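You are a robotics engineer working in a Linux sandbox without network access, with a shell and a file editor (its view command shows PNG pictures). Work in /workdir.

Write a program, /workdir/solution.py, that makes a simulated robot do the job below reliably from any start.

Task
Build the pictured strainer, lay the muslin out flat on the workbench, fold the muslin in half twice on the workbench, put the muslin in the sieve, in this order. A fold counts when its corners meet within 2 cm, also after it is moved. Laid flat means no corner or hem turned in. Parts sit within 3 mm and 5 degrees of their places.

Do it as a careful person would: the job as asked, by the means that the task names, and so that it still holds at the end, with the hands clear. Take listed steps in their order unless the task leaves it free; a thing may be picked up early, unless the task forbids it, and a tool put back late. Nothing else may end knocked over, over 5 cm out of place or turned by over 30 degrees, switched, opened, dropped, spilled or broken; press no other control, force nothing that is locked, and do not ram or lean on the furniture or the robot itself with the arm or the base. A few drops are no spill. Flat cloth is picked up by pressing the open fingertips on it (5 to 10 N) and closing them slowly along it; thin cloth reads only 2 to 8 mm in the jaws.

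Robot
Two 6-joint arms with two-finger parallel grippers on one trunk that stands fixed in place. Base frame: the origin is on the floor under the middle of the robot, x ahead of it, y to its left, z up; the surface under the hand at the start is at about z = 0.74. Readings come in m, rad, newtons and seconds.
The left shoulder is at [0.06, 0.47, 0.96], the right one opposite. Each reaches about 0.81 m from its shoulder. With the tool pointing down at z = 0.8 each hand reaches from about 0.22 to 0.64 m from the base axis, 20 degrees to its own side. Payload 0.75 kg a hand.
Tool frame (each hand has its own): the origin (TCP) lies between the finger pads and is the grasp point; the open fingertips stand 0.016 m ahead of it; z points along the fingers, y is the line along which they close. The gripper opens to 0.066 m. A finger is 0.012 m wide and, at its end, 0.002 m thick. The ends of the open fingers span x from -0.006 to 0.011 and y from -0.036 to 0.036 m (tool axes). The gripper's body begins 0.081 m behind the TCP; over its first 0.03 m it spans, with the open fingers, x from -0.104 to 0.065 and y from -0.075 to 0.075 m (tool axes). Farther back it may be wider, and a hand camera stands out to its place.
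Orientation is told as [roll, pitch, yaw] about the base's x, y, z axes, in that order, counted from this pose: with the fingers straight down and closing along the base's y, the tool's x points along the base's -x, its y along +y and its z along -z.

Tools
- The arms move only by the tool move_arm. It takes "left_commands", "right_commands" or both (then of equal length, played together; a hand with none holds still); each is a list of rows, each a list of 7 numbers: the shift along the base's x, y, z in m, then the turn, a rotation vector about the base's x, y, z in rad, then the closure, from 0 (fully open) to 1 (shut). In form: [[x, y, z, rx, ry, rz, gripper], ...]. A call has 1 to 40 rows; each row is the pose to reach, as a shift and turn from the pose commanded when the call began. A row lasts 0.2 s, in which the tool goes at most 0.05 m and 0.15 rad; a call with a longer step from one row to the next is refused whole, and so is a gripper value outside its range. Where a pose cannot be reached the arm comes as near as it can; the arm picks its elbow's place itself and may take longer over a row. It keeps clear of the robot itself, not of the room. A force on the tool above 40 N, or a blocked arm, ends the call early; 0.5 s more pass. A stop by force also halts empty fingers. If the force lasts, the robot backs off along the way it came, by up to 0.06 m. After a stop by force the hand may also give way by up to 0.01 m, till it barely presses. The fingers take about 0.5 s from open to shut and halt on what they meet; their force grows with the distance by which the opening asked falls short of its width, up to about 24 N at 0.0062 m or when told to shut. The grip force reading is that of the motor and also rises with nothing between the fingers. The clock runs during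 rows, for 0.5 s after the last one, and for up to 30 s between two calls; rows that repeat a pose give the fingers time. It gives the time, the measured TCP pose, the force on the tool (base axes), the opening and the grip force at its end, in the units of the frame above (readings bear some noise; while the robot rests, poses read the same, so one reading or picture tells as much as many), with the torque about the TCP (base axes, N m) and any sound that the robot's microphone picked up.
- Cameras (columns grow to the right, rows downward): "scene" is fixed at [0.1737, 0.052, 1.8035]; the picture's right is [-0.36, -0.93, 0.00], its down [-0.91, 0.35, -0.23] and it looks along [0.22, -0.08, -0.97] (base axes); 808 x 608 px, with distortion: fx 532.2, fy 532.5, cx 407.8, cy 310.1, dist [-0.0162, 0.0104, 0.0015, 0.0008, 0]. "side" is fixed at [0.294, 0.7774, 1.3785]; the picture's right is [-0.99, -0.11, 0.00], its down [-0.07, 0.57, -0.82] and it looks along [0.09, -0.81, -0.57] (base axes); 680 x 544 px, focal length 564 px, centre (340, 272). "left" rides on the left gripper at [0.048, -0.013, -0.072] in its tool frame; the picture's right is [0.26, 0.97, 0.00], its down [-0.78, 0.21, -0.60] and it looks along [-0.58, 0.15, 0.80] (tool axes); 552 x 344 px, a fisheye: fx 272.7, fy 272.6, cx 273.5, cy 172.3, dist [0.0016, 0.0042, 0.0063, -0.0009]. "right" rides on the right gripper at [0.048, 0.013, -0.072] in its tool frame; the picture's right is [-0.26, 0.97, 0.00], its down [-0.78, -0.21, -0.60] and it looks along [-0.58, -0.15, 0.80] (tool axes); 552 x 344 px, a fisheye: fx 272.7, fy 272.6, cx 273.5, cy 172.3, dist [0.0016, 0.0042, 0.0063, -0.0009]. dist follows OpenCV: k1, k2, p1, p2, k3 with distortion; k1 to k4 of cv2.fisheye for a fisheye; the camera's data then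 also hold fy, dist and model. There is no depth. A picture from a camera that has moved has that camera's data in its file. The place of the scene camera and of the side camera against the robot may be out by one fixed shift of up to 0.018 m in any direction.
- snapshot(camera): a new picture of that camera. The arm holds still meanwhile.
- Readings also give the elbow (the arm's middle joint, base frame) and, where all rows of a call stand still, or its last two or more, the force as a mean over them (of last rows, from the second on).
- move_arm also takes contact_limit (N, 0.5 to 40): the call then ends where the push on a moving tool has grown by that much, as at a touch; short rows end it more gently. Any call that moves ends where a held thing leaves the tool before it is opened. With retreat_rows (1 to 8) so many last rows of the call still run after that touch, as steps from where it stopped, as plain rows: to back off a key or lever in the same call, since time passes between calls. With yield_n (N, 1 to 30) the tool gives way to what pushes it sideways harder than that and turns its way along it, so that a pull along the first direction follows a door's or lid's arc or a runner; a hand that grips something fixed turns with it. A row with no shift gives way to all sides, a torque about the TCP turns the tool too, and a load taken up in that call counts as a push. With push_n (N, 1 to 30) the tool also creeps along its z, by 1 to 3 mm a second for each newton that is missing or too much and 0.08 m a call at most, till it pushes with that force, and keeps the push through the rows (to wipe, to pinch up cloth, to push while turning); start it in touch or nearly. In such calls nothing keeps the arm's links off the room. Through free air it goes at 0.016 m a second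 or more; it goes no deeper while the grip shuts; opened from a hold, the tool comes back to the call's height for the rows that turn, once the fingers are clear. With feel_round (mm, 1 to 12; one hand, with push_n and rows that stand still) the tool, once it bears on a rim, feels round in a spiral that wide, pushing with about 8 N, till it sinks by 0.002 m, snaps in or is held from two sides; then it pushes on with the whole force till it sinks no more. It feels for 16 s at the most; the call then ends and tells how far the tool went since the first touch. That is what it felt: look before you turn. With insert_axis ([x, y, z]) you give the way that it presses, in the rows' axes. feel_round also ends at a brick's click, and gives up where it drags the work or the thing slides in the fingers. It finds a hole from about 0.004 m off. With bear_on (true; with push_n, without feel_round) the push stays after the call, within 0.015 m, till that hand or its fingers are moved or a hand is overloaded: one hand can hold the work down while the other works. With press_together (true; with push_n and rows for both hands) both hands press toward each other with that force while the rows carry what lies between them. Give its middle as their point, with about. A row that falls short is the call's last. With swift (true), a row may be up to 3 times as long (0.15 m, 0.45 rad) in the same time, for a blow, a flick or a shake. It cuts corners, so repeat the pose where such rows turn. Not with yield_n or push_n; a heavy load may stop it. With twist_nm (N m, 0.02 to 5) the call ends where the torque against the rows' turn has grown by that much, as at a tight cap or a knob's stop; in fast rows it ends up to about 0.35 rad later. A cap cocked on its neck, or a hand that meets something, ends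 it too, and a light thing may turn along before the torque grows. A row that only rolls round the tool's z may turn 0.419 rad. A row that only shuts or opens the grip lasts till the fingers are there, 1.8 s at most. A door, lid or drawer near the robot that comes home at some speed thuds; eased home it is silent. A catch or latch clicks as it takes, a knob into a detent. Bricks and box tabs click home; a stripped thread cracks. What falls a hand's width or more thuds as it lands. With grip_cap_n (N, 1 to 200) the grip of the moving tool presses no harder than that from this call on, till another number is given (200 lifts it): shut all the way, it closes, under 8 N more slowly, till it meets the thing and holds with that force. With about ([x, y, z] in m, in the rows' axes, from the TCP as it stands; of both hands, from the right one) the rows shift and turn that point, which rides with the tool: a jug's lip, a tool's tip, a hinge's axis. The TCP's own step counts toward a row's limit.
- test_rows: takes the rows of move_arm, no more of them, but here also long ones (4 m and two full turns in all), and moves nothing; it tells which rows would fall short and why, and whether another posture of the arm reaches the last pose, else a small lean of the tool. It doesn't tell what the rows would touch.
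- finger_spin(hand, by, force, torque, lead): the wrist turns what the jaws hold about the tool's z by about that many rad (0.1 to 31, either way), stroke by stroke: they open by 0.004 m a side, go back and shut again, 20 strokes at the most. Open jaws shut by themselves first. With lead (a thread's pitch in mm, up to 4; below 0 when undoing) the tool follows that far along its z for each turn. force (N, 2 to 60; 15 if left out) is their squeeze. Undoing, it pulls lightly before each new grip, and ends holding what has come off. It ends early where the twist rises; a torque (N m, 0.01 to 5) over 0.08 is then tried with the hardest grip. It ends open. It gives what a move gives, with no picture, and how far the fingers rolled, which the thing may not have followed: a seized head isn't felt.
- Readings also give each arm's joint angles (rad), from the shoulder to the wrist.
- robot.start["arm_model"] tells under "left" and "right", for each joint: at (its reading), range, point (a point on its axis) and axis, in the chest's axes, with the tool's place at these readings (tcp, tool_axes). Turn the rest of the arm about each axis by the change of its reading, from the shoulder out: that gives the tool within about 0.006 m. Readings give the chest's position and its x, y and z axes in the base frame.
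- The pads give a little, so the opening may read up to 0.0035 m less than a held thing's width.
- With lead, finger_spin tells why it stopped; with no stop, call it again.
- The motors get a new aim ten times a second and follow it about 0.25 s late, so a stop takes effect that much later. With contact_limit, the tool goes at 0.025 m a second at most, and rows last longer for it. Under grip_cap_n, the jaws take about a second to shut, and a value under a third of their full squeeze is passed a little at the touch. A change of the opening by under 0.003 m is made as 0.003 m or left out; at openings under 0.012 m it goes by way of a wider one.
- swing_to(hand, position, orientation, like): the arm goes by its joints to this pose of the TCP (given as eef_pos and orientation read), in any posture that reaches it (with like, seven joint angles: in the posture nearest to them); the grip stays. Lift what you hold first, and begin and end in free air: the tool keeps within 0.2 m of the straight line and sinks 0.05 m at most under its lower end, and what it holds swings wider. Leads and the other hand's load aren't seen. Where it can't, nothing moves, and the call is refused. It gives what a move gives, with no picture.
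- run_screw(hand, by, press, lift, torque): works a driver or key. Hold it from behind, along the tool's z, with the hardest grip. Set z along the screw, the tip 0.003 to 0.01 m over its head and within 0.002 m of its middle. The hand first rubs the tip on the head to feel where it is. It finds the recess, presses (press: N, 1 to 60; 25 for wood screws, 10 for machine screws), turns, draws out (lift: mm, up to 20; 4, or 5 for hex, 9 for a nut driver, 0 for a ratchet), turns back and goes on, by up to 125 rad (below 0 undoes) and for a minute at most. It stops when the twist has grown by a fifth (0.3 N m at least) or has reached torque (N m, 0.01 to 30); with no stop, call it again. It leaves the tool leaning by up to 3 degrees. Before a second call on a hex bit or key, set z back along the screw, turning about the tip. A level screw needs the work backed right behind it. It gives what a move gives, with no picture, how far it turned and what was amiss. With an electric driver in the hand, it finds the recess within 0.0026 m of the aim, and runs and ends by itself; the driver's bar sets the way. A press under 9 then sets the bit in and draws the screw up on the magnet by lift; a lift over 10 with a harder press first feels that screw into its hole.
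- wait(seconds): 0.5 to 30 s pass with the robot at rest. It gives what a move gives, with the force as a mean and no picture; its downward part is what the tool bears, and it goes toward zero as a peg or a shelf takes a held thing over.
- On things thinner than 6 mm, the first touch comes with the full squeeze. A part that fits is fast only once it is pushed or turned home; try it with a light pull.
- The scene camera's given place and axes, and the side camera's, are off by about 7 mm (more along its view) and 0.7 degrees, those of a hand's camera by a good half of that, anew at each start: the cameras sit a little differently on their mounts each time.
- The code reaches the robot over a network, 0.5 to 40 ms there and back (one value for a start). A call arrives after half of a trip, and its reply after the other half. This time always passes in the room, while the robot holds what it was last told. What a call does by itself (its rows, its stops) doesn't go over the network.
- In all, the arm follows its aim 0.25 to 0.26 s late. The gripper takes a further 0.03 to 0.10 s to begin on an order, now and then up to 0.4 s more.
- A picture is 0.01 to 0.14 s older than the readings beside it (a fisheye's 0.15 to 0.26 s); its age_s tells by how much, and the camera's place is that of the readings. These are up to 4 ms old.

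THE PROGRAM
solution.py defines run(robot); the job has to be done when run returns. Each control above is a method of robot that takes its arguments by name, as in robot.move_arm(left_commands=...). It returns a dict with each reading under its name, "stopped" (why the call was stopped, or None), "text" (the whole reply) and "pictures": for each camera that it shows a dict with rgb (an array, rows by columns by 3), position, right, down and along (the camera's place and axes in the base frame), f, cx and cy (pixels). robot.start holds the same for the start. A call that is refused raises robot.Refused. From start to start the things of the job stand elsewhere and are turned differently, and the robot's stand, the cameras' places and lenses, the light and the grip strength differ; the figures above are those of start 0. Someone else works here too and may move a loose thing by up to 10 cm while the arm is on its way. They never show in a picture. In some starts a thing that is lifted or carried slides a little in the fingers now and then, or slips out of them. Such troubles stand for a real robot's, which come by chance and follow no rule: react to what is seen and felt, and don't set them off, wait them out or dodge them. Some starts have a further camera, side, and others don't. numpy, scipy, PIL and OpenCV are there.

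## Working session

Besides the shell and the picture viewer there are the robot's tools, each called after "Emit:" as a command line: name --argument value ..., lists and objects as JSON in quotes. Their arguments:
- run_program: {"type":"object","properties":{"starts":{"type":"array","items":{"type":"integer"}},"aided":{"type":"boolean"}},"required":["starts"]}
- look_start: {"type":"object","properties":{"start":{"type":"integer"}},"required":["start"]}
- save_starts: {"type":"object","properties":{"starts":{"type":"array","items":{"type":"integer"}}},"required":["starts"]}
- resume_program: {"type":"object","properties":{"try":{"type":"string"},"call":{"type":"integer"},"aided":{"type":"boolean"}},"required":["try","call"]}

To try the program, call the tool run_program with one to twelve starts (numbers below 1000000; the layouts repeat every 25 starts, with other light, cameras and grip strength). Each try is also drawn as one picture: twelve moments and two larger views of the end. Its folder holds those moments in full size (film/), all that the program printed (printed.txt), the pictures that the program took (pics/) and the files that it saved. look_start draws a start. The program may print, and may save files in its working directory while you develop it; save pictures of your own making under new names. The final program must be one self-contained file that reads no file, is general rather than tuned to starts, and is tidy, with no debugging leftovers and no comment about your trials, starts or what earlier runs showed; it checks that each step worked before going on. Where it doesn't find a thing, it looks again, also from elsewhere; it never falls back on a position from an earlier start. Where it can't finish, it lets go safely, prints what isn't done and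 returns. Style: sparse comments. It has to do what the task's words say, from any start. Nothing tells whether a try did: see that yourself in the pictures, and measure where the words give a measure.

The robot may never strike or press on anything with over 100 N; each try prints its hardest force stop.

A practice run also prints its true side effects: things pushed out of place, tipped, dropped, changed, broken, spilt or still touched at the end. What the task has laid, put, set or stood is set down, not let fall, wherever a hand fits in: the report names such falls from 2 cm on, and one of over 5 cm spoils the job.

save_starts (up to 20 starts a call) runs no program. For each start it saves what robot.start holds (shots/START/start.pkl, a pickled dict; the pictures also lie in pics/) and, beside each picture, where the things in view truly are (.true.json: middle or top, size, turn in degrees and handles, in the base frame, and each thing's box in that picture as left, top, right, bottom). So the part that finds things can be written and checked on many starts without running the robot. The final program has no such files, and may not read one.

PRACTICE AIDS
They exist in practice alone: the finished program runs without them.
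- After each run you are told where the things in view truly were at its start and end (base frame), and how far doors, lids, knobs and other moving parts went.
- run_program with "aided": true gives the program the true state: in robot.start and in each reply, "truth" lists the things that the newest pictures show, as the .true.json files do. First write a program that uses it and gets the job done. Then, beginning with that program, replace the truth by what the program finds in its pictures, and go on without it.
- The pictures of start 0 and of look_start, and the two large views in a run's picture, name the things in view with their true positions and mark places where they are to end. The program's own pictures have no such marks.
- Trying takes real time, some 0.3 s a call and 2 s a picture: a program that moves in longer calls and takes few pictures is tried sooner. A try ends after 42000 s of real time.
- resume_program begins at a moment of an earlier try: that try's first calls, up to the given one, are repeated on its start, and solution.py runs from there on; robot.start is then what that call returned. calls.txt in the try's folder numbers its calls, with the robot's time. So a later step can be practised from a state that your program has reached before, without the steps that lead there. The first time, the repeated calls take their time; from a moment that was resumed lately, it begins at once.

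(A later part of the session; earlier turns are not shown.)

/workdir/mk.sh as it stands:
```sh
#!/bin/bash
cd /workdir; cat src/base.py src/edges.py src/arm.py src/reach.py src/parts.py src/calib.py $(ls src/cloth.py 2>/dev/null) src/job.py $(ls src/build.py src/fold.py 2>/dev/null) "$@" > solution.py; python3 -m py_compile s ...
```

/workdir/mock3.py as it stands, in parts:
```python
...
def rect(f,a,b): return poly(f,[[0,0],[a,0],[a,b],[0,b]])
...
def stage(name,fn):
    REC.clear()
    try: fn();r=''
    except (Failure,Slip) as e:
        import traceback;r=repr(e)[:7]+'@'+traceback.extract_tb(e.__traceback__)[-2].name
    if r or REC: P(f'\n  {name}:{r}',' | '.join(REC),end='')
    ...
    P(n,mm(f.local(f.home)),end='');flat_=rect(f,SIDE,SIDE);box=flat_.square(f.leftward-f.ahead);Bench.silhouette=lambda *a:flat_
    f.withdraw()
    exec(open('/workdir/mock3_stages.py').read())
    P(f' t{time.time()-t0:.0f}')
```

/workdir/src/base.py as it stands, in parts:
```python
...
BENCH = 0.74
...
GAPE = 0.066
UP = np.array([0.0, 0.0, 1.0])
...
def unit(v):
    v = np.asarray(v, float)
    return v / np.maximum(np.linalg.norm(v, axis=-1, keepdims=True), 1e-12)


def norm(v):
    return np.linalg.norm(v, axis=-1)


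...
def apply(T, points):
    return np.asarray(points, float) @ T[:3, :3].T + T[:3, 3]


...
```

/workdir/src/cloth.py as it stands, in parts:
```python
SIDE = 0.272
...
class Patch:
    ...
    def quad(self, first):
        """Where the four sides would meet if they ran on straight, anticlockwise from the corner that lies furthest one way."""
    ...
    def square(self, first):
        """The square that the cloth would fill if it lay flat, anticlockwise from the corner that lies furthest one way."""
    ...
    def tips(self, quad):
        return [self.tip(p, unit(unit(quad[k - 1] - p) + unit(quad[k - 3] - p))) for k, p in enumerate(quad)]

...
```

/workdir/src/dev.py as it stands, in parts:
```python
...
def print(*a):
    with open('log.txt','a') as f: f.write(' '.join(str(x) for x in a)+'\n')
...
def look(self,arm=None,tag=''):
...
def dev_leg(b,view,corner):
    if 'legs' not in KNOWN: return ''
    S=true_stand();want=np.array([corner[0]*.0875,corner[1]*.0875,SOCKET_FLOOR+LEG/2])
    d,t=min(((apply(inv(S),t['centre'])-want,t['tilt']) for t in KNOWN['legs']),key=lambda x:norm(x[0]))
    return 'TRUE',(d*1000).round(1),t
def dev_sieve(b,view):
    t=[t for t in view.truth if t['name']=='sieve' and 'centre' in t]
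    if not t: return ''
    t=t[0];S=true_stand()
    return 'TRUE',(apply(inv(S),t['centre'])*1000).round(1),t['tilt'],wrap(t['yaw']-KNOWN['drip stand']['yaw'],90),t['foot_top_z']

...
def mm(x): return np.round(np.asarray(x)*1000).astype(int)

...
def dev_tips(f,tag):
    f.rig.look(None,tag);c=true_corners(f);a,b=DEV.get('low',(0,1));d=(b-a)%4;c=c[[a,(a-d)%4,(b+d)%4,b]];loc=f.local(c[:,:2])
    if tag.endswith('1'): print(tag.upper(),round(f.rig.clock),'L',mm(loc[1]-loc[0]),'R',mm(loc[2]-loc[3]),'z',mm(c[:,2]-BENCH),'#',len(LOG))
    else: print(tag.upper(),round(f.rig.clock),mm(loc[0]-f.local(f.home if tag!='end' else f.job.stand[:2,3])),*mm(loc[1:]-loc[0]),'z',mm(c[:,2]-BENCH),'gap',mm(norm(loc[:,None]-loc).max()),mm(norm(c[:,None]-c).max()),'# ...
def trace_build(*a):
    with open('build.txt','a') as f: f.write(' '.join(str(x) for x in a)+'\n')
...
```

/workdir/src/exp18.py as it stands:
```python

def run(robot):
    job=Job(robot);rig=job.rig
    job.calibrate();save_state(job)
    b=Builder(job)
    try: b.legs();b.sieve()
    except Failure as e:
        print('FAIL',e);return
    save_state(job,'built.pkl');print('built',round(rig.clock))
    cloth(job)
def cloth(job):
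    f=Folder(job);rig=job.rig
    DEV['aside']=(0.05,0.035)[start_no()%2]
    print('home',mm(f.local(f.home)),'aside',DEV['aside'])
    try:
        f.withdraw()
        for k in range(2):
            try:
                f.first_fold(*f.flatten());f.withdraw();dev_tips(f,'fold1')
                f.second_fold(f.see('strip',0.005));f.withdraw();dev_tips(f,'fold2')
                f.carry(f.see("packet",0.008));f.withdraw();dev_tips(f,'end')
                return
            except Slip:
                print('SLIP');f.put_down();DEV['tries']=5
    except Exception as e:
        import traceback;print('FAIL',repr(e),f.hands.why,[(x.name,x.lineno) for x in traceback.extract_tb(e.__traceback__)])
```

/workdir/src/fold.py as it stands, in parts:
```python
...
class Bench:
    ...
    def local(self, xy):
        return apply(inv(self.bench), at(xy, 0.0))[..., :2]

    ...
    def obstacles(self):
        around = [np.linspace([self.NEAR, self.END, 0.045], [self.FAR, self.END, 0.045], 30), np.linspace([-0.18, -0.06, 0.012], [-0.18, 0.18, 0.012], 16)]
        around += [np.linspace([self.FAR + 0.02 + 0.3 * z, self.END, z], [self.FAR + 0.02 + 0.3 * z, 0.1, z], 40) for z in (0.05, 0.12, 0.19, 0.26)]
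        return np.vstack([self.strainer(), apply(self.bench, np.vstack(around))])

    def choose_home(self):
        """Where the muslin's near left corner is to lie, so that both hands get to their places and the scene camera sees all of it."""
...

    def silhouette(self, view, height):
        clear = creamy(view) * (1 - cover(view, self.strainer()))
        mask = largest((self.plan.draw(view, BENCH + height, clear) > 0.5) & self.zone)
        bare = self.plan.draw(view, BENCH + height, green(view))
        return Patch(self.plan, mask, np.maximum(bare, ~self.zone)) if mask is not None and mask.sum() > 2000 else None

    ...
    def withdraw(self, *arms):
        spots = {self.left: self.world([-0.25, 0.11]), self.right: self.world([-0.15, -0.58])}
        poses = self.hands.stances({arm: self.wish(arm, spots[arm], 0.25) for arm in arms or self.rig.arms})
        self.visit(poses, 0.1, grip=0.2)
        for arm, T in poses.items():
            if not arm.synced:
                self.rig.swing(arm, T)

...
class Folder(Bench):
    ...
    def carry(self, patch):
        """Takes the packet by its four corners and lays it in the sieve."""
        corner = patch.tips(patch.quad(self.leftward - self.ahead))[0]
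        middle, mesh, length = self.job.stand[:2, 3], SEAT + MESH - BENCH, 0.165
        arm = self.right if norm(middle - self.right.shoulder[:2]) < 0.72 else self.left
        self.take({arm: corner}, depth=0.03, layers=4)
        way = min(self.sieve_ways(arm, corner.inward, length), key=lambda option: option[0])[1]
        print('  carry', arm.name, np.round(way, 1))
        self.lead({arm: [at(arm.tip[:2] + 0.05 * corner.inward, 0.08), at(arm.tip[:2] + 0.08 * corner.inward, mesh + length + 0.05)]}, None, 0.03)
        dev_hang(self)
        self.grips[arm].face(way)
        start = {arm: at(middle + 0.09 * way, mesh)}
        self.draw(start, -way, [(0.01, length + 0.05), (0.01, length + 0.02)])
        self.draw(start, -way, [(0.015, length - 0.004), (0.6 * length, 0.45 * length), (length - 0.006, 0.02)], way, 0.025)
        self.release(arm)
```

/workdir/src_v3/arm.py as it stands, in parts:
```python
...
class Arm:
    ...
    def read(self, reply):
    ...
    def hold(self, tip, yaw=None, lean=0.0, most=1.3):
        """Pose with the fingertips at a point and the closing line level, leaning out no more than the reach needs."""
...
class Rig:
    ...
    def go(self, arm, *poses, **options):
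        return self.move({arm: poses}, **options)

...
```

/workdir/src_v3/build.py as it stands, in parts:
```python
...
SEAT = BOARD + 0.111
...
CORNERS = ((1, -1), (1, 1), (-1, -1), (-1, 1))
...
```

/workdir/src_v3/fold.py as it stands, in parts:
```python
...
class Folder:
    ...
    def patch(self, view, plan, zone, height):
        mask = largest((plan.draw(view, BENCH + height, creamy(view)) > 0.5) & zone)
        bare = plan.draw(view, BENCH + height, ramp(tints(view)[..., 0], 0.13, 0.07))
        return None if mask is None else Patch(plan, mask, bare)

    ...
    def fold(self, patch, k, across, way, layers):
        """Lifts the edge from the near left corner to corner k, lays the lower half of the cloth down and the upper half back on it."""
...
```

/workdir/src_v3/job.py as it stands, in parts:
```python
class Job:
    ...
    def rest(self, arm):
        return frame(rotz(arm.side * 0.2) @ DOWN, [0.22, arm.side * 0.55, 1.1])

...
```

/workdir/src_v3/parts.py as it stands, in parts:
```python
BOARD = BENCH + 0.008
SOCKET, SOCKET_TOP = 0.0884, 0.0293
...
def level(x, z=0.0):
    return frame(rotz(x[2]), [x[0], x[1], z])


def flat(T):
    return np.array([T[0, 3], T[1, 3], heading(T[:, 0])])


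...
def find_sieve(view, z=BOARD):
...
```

View /workdir/v/a.png

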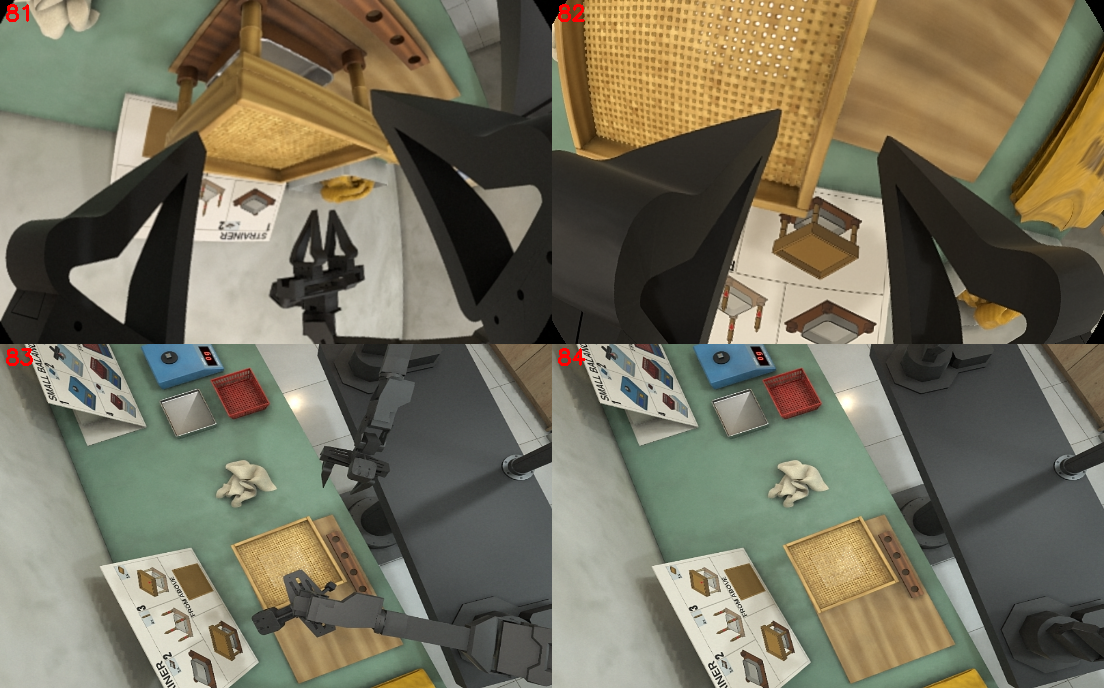

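```bash
cd /workdir && python3 - <<'E'
s=open('src/fold.py').read()
s=s.replace('''    def silhouette(self, view, height):''','''    def follow_strainer(self):
        sieve, seen = find_sieve(self.rig.look(None, 'strainer'), SEAT)
        print('strainer', round(seen, 2), mm(self.local(sieve[:2, 3])), round(np.degrees(flat(sieve)[2] - flat(self.bench)[2])))
        if seen > 0.4:
            self.job.stand = level(flat(sieve), BOARD)
            self.hands.obstacles = self.obstacles()

    def make_room(self):
        """Pushes the strainer a little back on its board, by the socket of its near right leg, if the left hand has to lean past it."""
        arm, stand = self.right, self.job.stand
        way = unit(stand[:3, 0] + stand[:3, 1])
        length = min((0.048 - self.local(stand[:2, 3])[0]) / (way[:2] @ self.ahead), 0.1)
        if length > 0.015 and norm(self.home + 0.15 * self.ahead - self.left.shoulder[:2]) > 0.665:
            socket = apply(stand, [-SOCKET, -SOCKET, 0.02]) - 0.0135 * way
            path = [arm.hold(socket + d * way + z * UP, lean=lean) for d, z, lean in ((-0.06, 0.22, 0.3), (-0.05, 0.12, 0.97), (-0.03, 0.03, 0.97), (-0.015, 0, 0.97))]
            self.rig.go(arm, *path, grip=1 - 0.02 / GAPE)
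            self.rig.go(arm, arm.hold(socket + length * way, lean=0.97), step=0.006, gain=0)
            self.rig.go(arm, *path[::-1], self.job.rest(arm))
            self.follow_strainer()
            self.home = self.choose_home()

    def silhouette(self, view, height):''')
s=s.replace('''        corner = patch.tips(patch.quad(self.leftward - self.ahead))[0]
''','''        corner = patch.tips(patch.quad(self.leftward - self.ahead))[0]
        self.follow_strainer()
''')
open('src/fold.py','w').write(s)
s=open('src/exp18.py').read()
s=s.replace("        f.withdraw()\n        for","        f.make_room();f.withdraw()\n        for")
s=s.replace("dev_tips(f,'end')\n","dev_tips(f,'end');trace_build('  end', dev_sieve(None, rig.look()), [dev_leg(None, None, c)[1:] for c in CORNERS])\n")
open('src/exp18.py','w').write(s)
s=open('mock3.py').read()
s=s.replace("    f.withdraw()\n    exec","""    def fs():
        if sys._getframe(1).f_code.co_name=='make_room': P(' room',end='');job.stand=job.stand@level([.045,.045,0]);f.hands.obstacles=f.obstacles()
    f.follow_strainer=fs;OBS=OBS[OBS[:,2]>BENCH+.1];stage('room',f.make_room);OBS=f.hands.obstacles
    flat_=rect(f,SIDE,SIDE);box=flat_.square(f.leftward-f.ahead);f.withdraw()
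    exec""")
open('mock3.py','w').write(s)
E
./mk.sh src/dev.py src/exp18.py;(python3 mock3.py $(seq 0 12) > /tmp/a.txt 2>&1 & python3 mock3.py $(seq 13 24) > /tmp/b.txt 2>&1; wait); cat /tmp/a.txt /tmp/b.txt | tr -d '\n' | sed 's/ t[0-9][0-9]/\n/g'
```

```text
0 [-208 -166] room  room: make_room robs(-29,13,15) | make_room robs(-10,0,24)  carry: release rq2(4,5)
1 [-216 -142] room  room: make_room robs(-30,14,15) | make_room robs(-11,0,24)  s0:Failure@grasps 
2 [-216 -238]  f1: visit<smooth gap(-1,8,9) | smooth gap(-1,0,4) | smooth gap(-1,0,13)
3 [-216 -142] room  room: make_room robs(-26,11,15) | make_room robs(-10,0,24)
4 [-188 -182] room  room: make_room robs(-26,11,15) | make_room robs(-10,0,26)
5 [-192 -182]
6 [-216 -142] room  room: make_room robs(-27,13,15) | make_room robs(-10,0,23)  carry: release rq2(4,5)
7 [-212 -154] room  room: make_room robs(-28,13,15) | make_room robs(-10,0,24)
8 [-212 -158] room  room: make_room robs(-26,11,15) | make_room robs(-11,0,25)
 [-212 -142] room  room: make_room rstand(-4,19,21) | make_room robs(-26,11,15) | make_room robs(-11,0,23)  B: release rstand(-4,3,5)  carry: release rq2(4,5)
10 [-188 -182] room  room: make_room robs(-26,11,15) | make_room robs(-11,0,26)
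11 [-192 -206]
12 [-216 -142] room  room: make_room robs(-27,13,15) | make_room robs(-11,0,24)  carry: release rq2(4,5)
13 [-188 -182]
14 [-208 -202]
15 [-216 -142] room  room: make_room robs(-28,13,15) | make_room robs(-10,0,23)  s0:Failure@grasps 
16 [-212 -206]
17 [-188 -182] room  room: make_room robs(-30,14,15) | make_room robs(-10,0,26)
18 [-188 -182] room  room: make_room robs(-27,13,15) | make_room robs(-11,0,25)
19 [-200 -174] room  room: make_room robs(-28,13,15) | make_room robs(-11,0,25)
20 [-196 -182]
21 [-192 -202] room  room: make_room robs(-26,11,15) | make_room robs(-10,0,26)
22 [-212 -154] room  room: make_room robs(-26,13,15) | make_room robs(-10,0,24)  B: visit<pinch lstand(0,12,13)  Baway: visit<pinch lstand(0,12,13)
23 [-204 -186]
24 [-192 -182] room  room: make_room robs(-26,13,15) | make_room robs(-10,0,25)
```

```bash
cd /workdir && sed -i 's/self.left.shoulder\[:2\]) > 0.665/self.left.shoulder[:2]) > 0.685/; s/(-0.05, 0.12, 0.97), (-0.03, 0.03, 0.97), (-0.015, 0, 0.97)/(-0.04, 0.12, 0.97), (-0.02, 0.03, 0.97), (-0.012, 0, 0.97)/' src/fold.py && ./mk.sh src/dev.py src/exp18.py && python3 mock3.py 9 | head -5
```

```text
9 [-212 -142] room
  room: make_room rstand(-1,19,21) | make_room robs(-26,10,14) | make_room robs(-11,0,23)
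  B: release rstand(-4,3,5)
  carry: release rq2(4,5) t14
```

Emit:
run_program --starts '[0,1,2,4,5,7,14,20]' --aided true

```text
start 0: the program ran to its end; ended at 448 s after 319 calls; force stops 3, the hardest at 53 N; side effects: none; picture: runs/031_start0/film.png
truly, at the start (base frame, m): bamboo leg middle [0.314, 0.178, 0.81], turned 91.0 degrees; bamboo leg middle [0.315, 0.118, 0.81], turned 91.0 degrees; bamboo leg middle [0.317, 0.058, 0.81], turned 91.0 degrees; bamboo leg middle [0.318, -0.002, 0.81], turned 91.0 degrees; sieve middle [0.529, 0.282, 0.772], turned -100.0 degrees; muslin middle [0.435, -0.242, 0.758], its own corners [[0.53, -0.269, 0.742], [0.497, -0.192, 0.741], [0.368, -0.155, 0.742], [0.414, -0.341, 0.741]], 26% lying open; workbench top [0.593, -0.23, 0.74], turned 91.0 degrees; sieve top [0.529, 0.282, 0.772], turned 80.0 degrees; parts board middle [0.44, 0.151, 0.75], turned -89.0 degrees; drip stand middle [0.478, 0.032, 0.771], turned -89.0 degrees; basket middle [0.384, -0.605, 0.765], turned -89.0 degrees
truly, at the end (base frame, m): bamboo leg middle [0.61, 0.176, 0.816], turned 104.0 degrees; bamboo leg middle [0.434, 0.171, 0.816], turned 98.0 degrees; bamboo leg middle [0.439, -0.005, 0.816], turned 81.0 degrees; sieve middle [0.525, 0.085, 0.883], turned -89.0 degrees; muslin middle [0.412, -0.293, 0.743], its own corners [[0.556, -0.404, 0.751], [0.324, -0.421, 0.741], [0.27, -0.172, 0.741], [0.395, -0.195, 0.75]], 79% lying open; workbench top [0.593, -0.23, 0.74], turned 91.0 degrees; sieve top [0.525, 0.085, 0.883], turned 91.0 degrees; basket middle [0.384, -0.605, 0.765], turned -89.0 degrees; parts board middle [0.44, 0.152, 0.75], turned -89.0 degrees; steel platter middle [0.559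, -0.601, 0.752], turned -89.0 degrees; drip stand middle [0.524, 0.085, 0.771], turned -89.0 degrees; small balance middle [0.501, -0.817, 0.772], turned -89.0 degrees; yellow key middle [0.425, -0.869, 0.773], slid to -0.0 (shut 0.0, open 0.002)
truly, parts that move: yellow key slides from 0 (shut) to 2 (open) mm: -0 at the start, -0 to -0 on the way, -0 at the end

start 1: the program ran to its end; ended at 599 s after 402 calls; force stops 4, the hardest at 58 N; side effects: none; picture: runs/031_start1/film.png
truly, at the start (base frame, m): bamboo leg middle [0.395, 0.148, 0.81], turned 85.0 degrees; bamboo leg middle [0.391, 0.088, 0.81], turned 85.0 degrees; bamboo leg middle [0.386, 0.028, 0.81], turned 85.0 degrees; bamboo leg middle [0.381, -0.032, 0.81], turned 85.0 degrees; sieve middle [0.58, 0.251, 0.772], turned -92.0 degrees; muslin middle [0.426, -0.311, 0.761], its own corners [[0.517, -0.313, 0.748], [0.454, -0.26, 0.741], [0.347, -0.268, 0.742], [0.426, -0.421, 0.747]], 22% lying open; workbench top [0.63, -0.288, 0.74], turned 85.0 degrees; sieve top [0.58, 0.251, 0.772], turned 88.0 degrees; parts board middle [0.518, 0.108, 0.75], turned -95.0 degrees; drip stand middle [0.543, -0.015, 0.771], turned -95.0 degrees
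truly, at the end (base frame, m): bamboo leg middle [0.689, 0.123, 0.816], turned 139.0 degrees; bamboo leg middle [0.513, 0.132, 0.816], turned 87.0 degrees; bamboo leg middle [0.504, -0.044, 0.816], turned 73.0 degrees; sieve middle [0.597, 0.039, 0.883], turned -93.0 degrees; muslin middle [0.499, -0.352, 0.745], its own corners [[0.407, -0.451, 0.76], [0.444, -0.249, 0.766], [0.672, -0.296, 0.742], [0.52, -0.512, 0.741]], 69% lying open; workbench top [0.63, -0.288, 0.74], turned 85.0 degrees; sieve top [0.597, 0.039, 0.883], turned 87.0 degrees; basket middle [0.382, -0.639, 0.765], turned -95.0 degrees; steel platter middle [0.557, -0.653, 0.752], turned -95.0 degrees; parts board middle [0.518, 0.11, 0.75], turned -94.0 degrees; small balance middle [0.476, -0.862, 0.772], turned -95.0 degrees; drip stand middle [0.597, 0.039, 0.771], turned -93.0 degrees; yellow key middle [0.395, -0.906, 0.773], slid to -0.0 (shut 0.0, open 0.002)
truly, parts that move: yellow key slides from 0 (shut) to 2 (open) mm: -0 at the start, -0 to -0 on the way, -0 at the end

start 2: the program ran to its end; ended at 426 s after 329 calls; force stops 3, the hardest at 57 N; side effects: none; picture: runs/031_start2/film.png
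truly, at the start (base frame, m): bamboo leg middle [0.392, 0.387, 0.81], turned 87.0 degrees; bamboo leg middle [0.389, 0.327, 0.81], turned 87.0 degrees; bamboo leg middle [0.385, 0.267, 0.81], turned 87.0 degrees; bamboo leg middle [0.382, 0.207, 0.81], turned 87.0 degrees; sieve middle [0.557, 0.467, 0.772], turned -93.0 degrees; muslin middle [0.46, -0.065, 0.761], its own corners [[0.55, -0.058, 0.748], [0.495, -0.015, 0.741], [0.384, -0.01, 0.741], [0.458, -0.168, 0.741]], 22% lying open; workbench top [0.637, -0.043, 0.74], turned 87.0 degrees; sieve top [0.557, 0.467, 0.772], turned 87.0 degrees; parts board middle [0.515, 0.35, 0.75], turned -93.0 degrees; drip stand middle [0.543, 0.228, 0.771], turned -93.0 degrees; basket middle [0.397, -0.4, 0.765], turned -93.0 degrees
truly, at the end (base frame, m): bamboo leg middle [0.638, 0.312, 0.816], turned 115.0 degrees; bamboo leg middle [0.448, 0.151, 0.816], turned 92.0 degrees; bamboo leg middle [0.463, 0.326, 0.816], turned 106.0 degrees; sieve middle [0.544, 0.232, 0.883], turned -95.0 degrees; muslin middle [0.529, 0.133, 0.848], its own corners [[0.583, 0.106, 0.823], [0.481, 0.076, 0.741], [0.597, 0.097, 0.82], [0.512, 0.27, 0.894]], 23% lying open; workbench top [0.637, -0.043, 0.74], turned 87.0 degrees; sieve top [0.544, 0.232, 0.883], turned 85.0 degrees; basket middle [0.397, -0.4, 0.765], turned -93.0 degrees; parts board middle [0.515, 0.35, 0.75], turned -93.0 degrees; steel platter middle [0.572, -0.41, 0.752], turned -93.0 degrees; drip stand middle [0.543, 0.231, 0.771], turned -95.0 degrees; small balance middle [0.496, -0.621, 0.772], turned -93.0 degrees; yellow key middle [0.416, -0.666, 0.773], slid to -0.0 (shut 0.0, open 0.002)
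truly, parts that move: yellow key slides from 0 (shut) to 2 (open) mm: -0 at the start, -0 to -0 on the way, -0 at the end

start 4: the program ran to its end; ended at 519 s after 390 calls; force stops 1, the hardest at 49 N; side effects: none; picture: runs/031_start4/film.png
truly, at the start (base frame, m): bamboo leg middle [0.324, 0.265, 0.81], turned 93.0 degrees; bamboo leg middle [0.327, 0.205, 0.81], turned 93.0 degrees; bamboo leg middle [0.33, 0.145, 0.81], turned 93.0 degrees; bamboo leg middle [0.333, 0.086, 0.81], turned 93.0 degrees; sieve middle [0.48, 0.363, 0.772], turned -87.0 degrees; muslin middle [0.525, -0.177, 0.761], its own corners [[0.617, -0.199, 0.753], [0.577, -0.119, 0.74], [0.462, -0.1, 0.741], [0.528, -0.247, 0.741]], 23% lying open; workbench top [0.613, -0.136, 0.74], turned 93.0 degrees; sieve top [0.48, 0.363, 0.772], turned 93.0 degrees; drip stand middle [0.491, 0.123, 0.771], turned -87.0 degrees; parts board middle [0.451, 0.241, 0.75], turned -87.0 degrees; leaflet middle [0.779, 0.214, 0.873], turned -76.0 degrees
truly, at the end (base frame, m): bamboo leg middle [0.583, 0.037, 0.816], turned 145.0 degrees; bamboo leg middle [0.407, 0.029, 0.816], turned 55.0 degrees; sieve middle [0.492, 0.12, 0.883], turned -88.0 degrees; muslin middle [0.405, -0.197, 0.75], its own corners [[0.339, -0.321, 0.745], [0.46, -0.231, 0.741], [0.318, -0.098, 0.743], [0.396, -0.196, 0.741]], 28% lying open; workbench top [0.613, -0.136, 0.74], turned 93.0 degrees; sieve top [0.492, 0.12, 0.883], turned 92.0 degrees; basket middle [0.412, -0.516, 0.765], turned -87.0 degrees; parts board middle [0.451, 0.242, 0.75], turned -87.0 degrees; steel platter middle [0.587, -0.508, 0.752], turned -87.0 degrees; drip stand middle [0.491, 0.121, 0.771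], turned -88.0 degrees; small balance middle [0.534, -0.726, 0.772], turned -87.0 degrees; yellow key middle [0.459, -0.779, 0.773], slid to -0.0 (shut 0.0, open 0.002)
truly, parts that move: yellow key slides from 0 (shut) to 2 (open) mm: -0 at the start, -0 to -0 on the way, -0 at the end

start 5: the program ran to its end; ended at 477 s after 370 calls; force stops 10, the hardest at 53 N; side effects: none; picture: runs/031_start5/film.png
truly, at the start (base frame, m): bamboo leg middle [0.338, 0.324, 0.81], turned 89.0 degrees; bamboo leg middle [0.336, 0.264, 0.81], turned 89.0 degrees; bamboo leg middle [0.335, 0.204, 0.81], turned 89.0 degrees; bamboo leg middle [0.334, 0.144, 0.81], turned 89.0 degrees; sieve middle [0.551, 0.4, 0.772], turned 178.0 degrees; muslin middle [0.461, -0.12, 0.76], its own corners [[0.552, -0.113, 0.741], [0.5, -0.052, 0.741], [0.399, -0.062, 0.741], [0.477, -0.2, 0.741]], 21% lying open; workbench top [0.599, -0.096, 0.74], turned 89.0 degrees; sieve top [0.551, 0.4, 0.772], turned -2.0 degrees; drip stand middle [0.495, 0.171, 0.771], turned -91.0 degrees; parts board middle [0.462, 0.292, 0.75], turned -91.0 degrees; basket middle [0.374, -0.462, 0.765], turned -91.0 degrees
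truly, at the end (base frame, m): bamboo leg middle [0.58, 0.261, 0.816], turned 114.0 degrees; bamboo leg middle [0.401, 0.088, 0.816], turned 51.0 degrees; bamboo leg middle [0.404, 0.264, 0.816], turned 108.0 degrees; sieve middle [0.491, 0.174, 0.883], turned 179.0 degrees; muslin middle [0.505, 0.106, 0.887], its own corners [[0.55, 0.228, 0.896], [0.406, 0.069, 0.861], [0.419, 0.065, 0.878], [0.547, 0.225, 0.884]], 26% lying open; workbench top [0.599, -0.096, 0.74], turned 89.0 degrees; sieve top [0.491, 0.174, 0.883], turned 89.0 degrees; basket middle [0.374, -0.462, 0.765], turned -91.0 degrees; parts board middle [0.462, 0.292, 0.75], turned -91.0 degrees; steel platter middle [0.549, -0.465, 0.752], turned -91.0 degrees; drip stand middle [0.491, 0.174, 0.771], turned -91.0 degrees; small balance middle [0.482, -0.679, 0.772], turned -91.0 degrees; yellow key middle [0.403, -0.727, 0.773], slid to -0.0 (shut 0.0, open 0.002)
truly, parts that move: yellow key slides from 0 (shut) to 2 (open) mm: -0 at the start, -0 to -0 on the way, -0 at the end

start 7: the program ran to its end; ended at 475 s after 338 calls; force stops 3, the hardest at 58 N; side effects: none; picture: runs/031_start7/film.png
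truly, at the start (base frame, m): bamboo leg middle [0.333, 0.177, 0.81], turned 92.0 degrees; bamboo leg middle [0.335, 0.117, 0.81], turned 92.0 degrees; bamboo leg middle [0.338, 0.057, 0.81], turned 92.0 degrees; bamboo leg middle [0.341, -0.003, 0.81], turned 92.0 degrees; sieve middle [0.527, 0.3, 0.772], turned -179.0 degrees; muslin middle [0.421, -0.257, 0.759], its own corners [[0.503, -0.301, 0.753], [0.475, -0.23, 0.741], [0.354, -0.194, 0.743], [0.378, -0.354, 0.741]], 24% lying open; workbench top [0.62, -0.226, 0.74], turned 92.0 degrees; sieve top [0.527, 0.3, 0.772], turned 1.0 degrees; parts board middle [0.459, 0.152, 0.75], turned -88.0 degrees; drip stand middle [0.499, 0.034, 0.771], turned -88.0 degrees; basket middle [0.417, -0.605, 0.765], turned -88.0 degrees; steel platter middle [0.592, -0.598, 0.752], turned -88.0 degrees
truly, at the end (base frame, m): bamboo leg middle [0.454, 0.175, 0.816], turned 97.0 degrees; bamboo leg middle [0.46, -0.001, 0.816], turned 78.0 degrees; bamboo leg middle [0.636, 0.006, 0.816], turned 35.0 degrees; sieve middle [0.545, 0.09, 0.883], turned -178.0 degrees; muslin middle [0.558, 0.03, 0.892], its own corners [[0.581, -0.044, 0.853], [0.555, -0.017, 0.845], [0.5, 0.162, 0.884], [0.5, 0.151, 0.892]], 27% lying open; workbench top [0.62, -0.226, 0.74], turned 92.0 degrees; sieve top [0.545, 0.09, 0.883], turned 92.0 degrees; basket middle [0.417, -0.605, 0.765], turned -88.0 degrees; parts board middle [0.459, 0.152, 0.75], turned -88.0 degrees; steel platter middle [0.592, -0.598, 0.752], turned -88.0 degrees; drip stand middle [0.545, 0.091, 0.771], turned -88.0 degrees; small balance middle [0.538, -0.815, 0.772], turned -88.0 degrees; yellow key middle [0.462, -0.869, 0.773], slid to -0.0 (shut 0.0,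 open 0.002)
truly, parts that move: yellow key slides from 0 (shut) to 2 (open) mm: -0 at the start, -0 to -0 on the way, -0 at the end

start 14: the program ran to its end; ended at 649 s after 497 calls; force stops 8, the hardest at 62 N; side effects: none; picture: runs/031_start14/film.png
truly, at the start (base frame, m): bamboo leg middle [0.343, 0.343, 0.81], turned 90.0 degrees; bamboo leg middle [0.344, 0.283, 0.81], turned 90.0 degrees; bamboo leg middle [0.345, 0.223, 0.81], turned 90.0 degrees; bamboo leg middle [0.345, 0.164, 0.81], turned 90.0 degrees; sieve middle [0.554, 0.442, 0.772], turned 98.0 degrees; muslin middle [0.503, -0.109, 0.758], its own corners [[0.584, -0.113, 0.741], [0.537, -0.06, 0.741], [0.456, -0.097, 0.741], [0.51, -0.166, 0.741]], 20% lying open; workbench top [0.616, -0.069, 0.74], turned 90.0 degrees; sieve top [0.554, 0.442, 0.772], turned -82.0 degrees; drip stand middle [0.505, 0.195, 0.771], turned -90.0 degrees; parts board middle [0.469, 0.315, 0.75], turned -90.0 degrees; basket middle [0.4, -0.441, 0.765], turned -90.0 degrees
truly, at the end (base frame, m): bamboo leg middle [0.585, 0.289, 0.816], turned 114.0 degrees; bamboo leg middle [0.408, 0.114, 0.816], turned 83.0 degrees; bamboo leg middle [0.409, 0.29, 0.816], turned 112.0 degrees; sieve middle [0.498, 0.201, 0.883], turned 90.0 degrees; muslin middle [0.382, -0.145, 0.749], its own corners [[0.316, -0.004, 0.76], [0.492, -0.142, 0.741], [0.314, -0.275, 0.741], [0.406, -0.185, 0.754]], 42% lying open; workbench top [0.616, -0.069, 0.74], turned 90.0 degrees; sieve top [0.498, 0.201, 0.883], turned 90.0 degrees; basket middle [0.4, -0.441, 0.765], turned -90.0 degrees; parts board middle [0.469, 0.315, 0.75], turned -90.0 degrees; steel platter middle [0.575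, -0.44, 0.752], turned -90.0 degrees; drip stand middle [0.497, 0.202, 0.771], turned -90.0 degrees; small balance middle [0.514, -0.655, 0.772], turned -90.0 degrees; yellow key middle [0.437, -0.706, 0.773], slid to -0.0 (shut 0.0, open 0.002)
truly, parts that move: yellow key slides from 0 (shut) to 2 (open) mm: -0 at the start, -0 to -0 on the way, -0 at the end

start 20: the program ran to its end; ended at 425 s after 322 calls; force stops 3, the hardest at 56 N; side effects: none; picture: runs/031_start20/film.png
truly, at the start (base frame, m): bamboo leg middle [0.342, 0.341, 0.81], turned 88.0 degrees; bamboo leg middle [0.34, 0.281, 0.81], turned 88.0 degrees; bamboo leg middle [0.337, 0.221, 0.81], turned 88.0 degrees; bamboo leg middle [0.335, 0.161, 0.81], turned 88.0 degrees; sieve middle [0.52, 0.44, 0.772], turned -18.0 degrees; muslin middle [0.433, -0.11, 0.761], its own corners [[0.531, -0.112, 0.741], [0.467, -0.068, 0.741], [0.349, -0.044, 0.741], [0.49, -0.167, 0.743]], 24% lying open; workbench top [0.594, -0.085, 0.74], turned 88.0 degrees; sieve top [0.52, 0.44, 0.772], turned 162.0 degrees; parts board middle [0.466, 0.306, 0.75], turned -92.0 degrees; drip stand middle [0.496, 0.184, 0.771], turned -92.0 degrees; leaflet middle [0.779, 0.148, 0.873], turned -98.0 degrees
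truly, at the end (base frame, m): bamboo leg middle [0.572, 0.095, 0.816], turned 134.0 degrees; bamboo leg middle [0.585, 0.271, 0.816], turned 111.0 degrees; bamboo leg middle [0.397, 0.107, 0.816], turned 82.0 degrees; bamboo leg middle [0.409, 0.283, 0.816], turned 107.0 degrees; sieve middle [0.491, 0.19, 0.883], turned -4.0 degrees; muslin middle [0.508, 0.167, 0.897], its own corners [[0.55, 0.247, 0.912], [0.387, 0.097, 0.92], [0.551, 0.249, 0.909], [0.557, 0.246, 0.891]], 28% lying open; workbench top [0.594, -0.085, 0.74], turned 88.0 degrees; sieve top [0.491, 0.19, 0.883], turned 86.0 degrees; basket middle [0.36, -0.445, 0.765], turned -92.0 degrees; parts board middle [0.466, 0.307, 0.75], turned -93.0 degrees; steel platter middle [0.535, -0.453, 0.752], turned -92.0 degrees; drip stand middle [0.491, 0.189, 0.771], turned -94.0 degrees; small balance middle [0.463, -0.665, 0.772], turned -92.0 degrees; yellow key middle [0.383, -0.712, 0.773], slid to -0.0 (shut 0.0, open 0.002)
truly, parts that move: yellow key slides from 0 (shut) to 2 (open) mm: -0 at the start, -0 to -0 on the way, -0 at the end
```

```bash
cd /workdir; cat cl.sh; wc -l src/*.py; ./cl.sh 031 0 1 | cut -c1-220
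```

```text
#!/bin/bash
r=$1; shift
for s in "$@"; do echo "== $s"; grep -vE "STOP|SHORT" /workdir/runs/${r}_start$s/log.txt | sed -E 's/np.int64//g; s/ +/ /g; s/\[ /[/g; s/ (l|r) w([0-9.]+) h[0-9]+//g; s/tip\[([0-9]+) [0-9]+\]/t\1/g; s/\[True, True\]//; s/ drag//; s/ # /#/; s/^ //' | tr '\n' ';' | sed 's/;state/\nS/g'; echo; done
   299 src/arm.py
    62 src/arm0.py
   160 src/base.py
   383 src/build.py
   124 src/calib.py
   140 src/cloth.py
   112 src/dev.py
   177 src/edges.py
    34 src/exp1.py
    33 src/exp10.py
    16 src/exp11.py
    67 src/exp12.py
    31 src/exp13.py
    25 src/exp14.py
    68 src/exp15.py
    85 src/exp16.py
     5 src/exp17.py
    26 src/exp18.py
    24 src/exp2.py
    18 src/exp3.py
    16 src/exp4.py
    13 src/exp5.py
    20 src/exp6.py
     9 src/exp7.py
    67 src/exp8.py
    37 src/exp9.py
   432 src/fold.py
   192 src/fold_old.py
    54 src/job.py
   191 src/parts.py
   172 src/reach.py
  3092 total
== 0
built 212;home [-200 -166] aside 0.05;strainer 0.67 [50 54] 0
S 230 0.26#79;[-75 26]
S 242 0.38#81;pinch l1.8 t11 s1 r2.2 t31 s5#86;hang [65 80 279 297]
S 270 0.88 12/3z4 61/61z24 0/5z1 14/16z17 at [6 10]#89;smooth l
S 283 0.89 8/3z2 61/62z24 0/5z1 14/16z17 at [5 11]#90;pinch l2.2 t9 s108 r1.8 t20 s-5#94;B ;hang [26 30 285 298]
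S 312 0.96 13/6z15 5/15z1 0/7z1 0/5z1 at [-20 -12]#97;smooth l
S 325 0.97 4/6z7 5/15z1 0/7z1 0/5z1 at [-20 -12]#98;pinch l1.8 t13 s-5 r1.8 t5 s5#102;hang [3 16 267 268];half [20 11] seen [5 1 -19 -270] off [-21 -29 13 -2]#106;hang [10 17 267 274];half [17 5] seen [-6 -3 -6 -276] off
S 362 0.74 12/5z7 0/1z1 65/28z16 103/194z5 at [-12 -30]#111;smooth l
S 375 0.74 14/7z7 0/1z1 65/27z16 103/194z5 at [-13 -31]#112;pinch l1.4 t10 s-5 r0.0 t30 s5#116;pinch r1.8 t7 s5#118;A ;hang [18 49 283 283]
S 412 0.99 4/5z12 3/9z1 7/17z15 0/5z6 at [-8 6]#121;pinch l1.8 t9 s-5 r1.8 t10 s5#125;hang [6 34 270 274];half [1 15] seen [-21 -20 6 -295] off [9 1 25 26]#129;hang [13 34 268 282];half [1 15] seen [-28 -21 -1 -296] off 
== 1
built 242;home [-216 -142] aside 0.035;strainer 0.65 [51 57] 2
S 259 0.22#86;[-49 120]
S 273 0.28#88;pinch l2.3 t19 s7 r2.6 t41 s5#93;hang [60 130 279 312]
S 299 0.76 63/13z8 98/151z1 0/4z1 19/18z3 at [12 18]#96;pinch l2.0 t19 s-18 r1.7 t10 s-5#100;B away;hang [15 29 263 267]
S 325 0.82 0/5z4 0/3z1 40/31z1 87/79z8 at [-11 -21]#103;pinch l1.0 t4 s7 r0.0 t32 s5#107;pinch l0.0 t34 s7 r1.7 t12 s5#111;pinch l3.0 t13 s18#113;A ;hang [44 54 281 289]
S 370 0.93 57/17z1 31/18z1 7/13z1 0/8z6 at [-55 -14]#116;[55 14]
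S 382 0.94 16/13z8 2/9z1 8/14z1 18/4z16 at [0 -5]#117;smooth r;smooth r
S 416 0.95 16/15z7 1/8z1 7/10z1 20/2z16 at [2 -2]#118;pinch l2.3 t15 s12 r2.0 t12 s5#122;A ;hang [40 51 278 279]
S 444 0.94 21/16z13 10/7z1 5/8z1 0/3z6 at [-7 18]#125;smooth l;smooth r
S 468 0.95 10/9z12 9/5z1 4/8z1 0/3z7 at [-6 19]#126;pinch l1.0 t19 s1 r2.0 t11 s5#130;pinch l2.0 t16 s7#132;hang [15 27 262 268];half [4 21] seen [-13 2 -17 -272] off [6 1 18 17]#136;hang [5 30 256 270];half [4 21] seen 
S 511 0.78 0/6z1 4/12z8 62/17z3 93/140z21 at [-3 -24]#141;pinch l1.7 t6 s7 r1.7 t12 s5#145;A ;SLIP
S 537 0.34#146;[-15 212]
S 551 0.37#148;pinch l2.3 t19 s-5 r3.0 t11 s5#153;hang [69 160 292 303]
S 578 0.65 96/109z28 111/139z21 15/13z1 2/8z3 at [0 41]#156;[118 -41]
S 590 0.68 89/100z26 104/139z21 15/10z1 6/7z3 at [133 10]#157;[3 -10];FAIL Failure('the muslin does not lie flat') (np.float64(1.0), [(np.float64(0.0), np.float64(0.1417456707879824)), (np.float64(0.0), np.float64(0.1423
```

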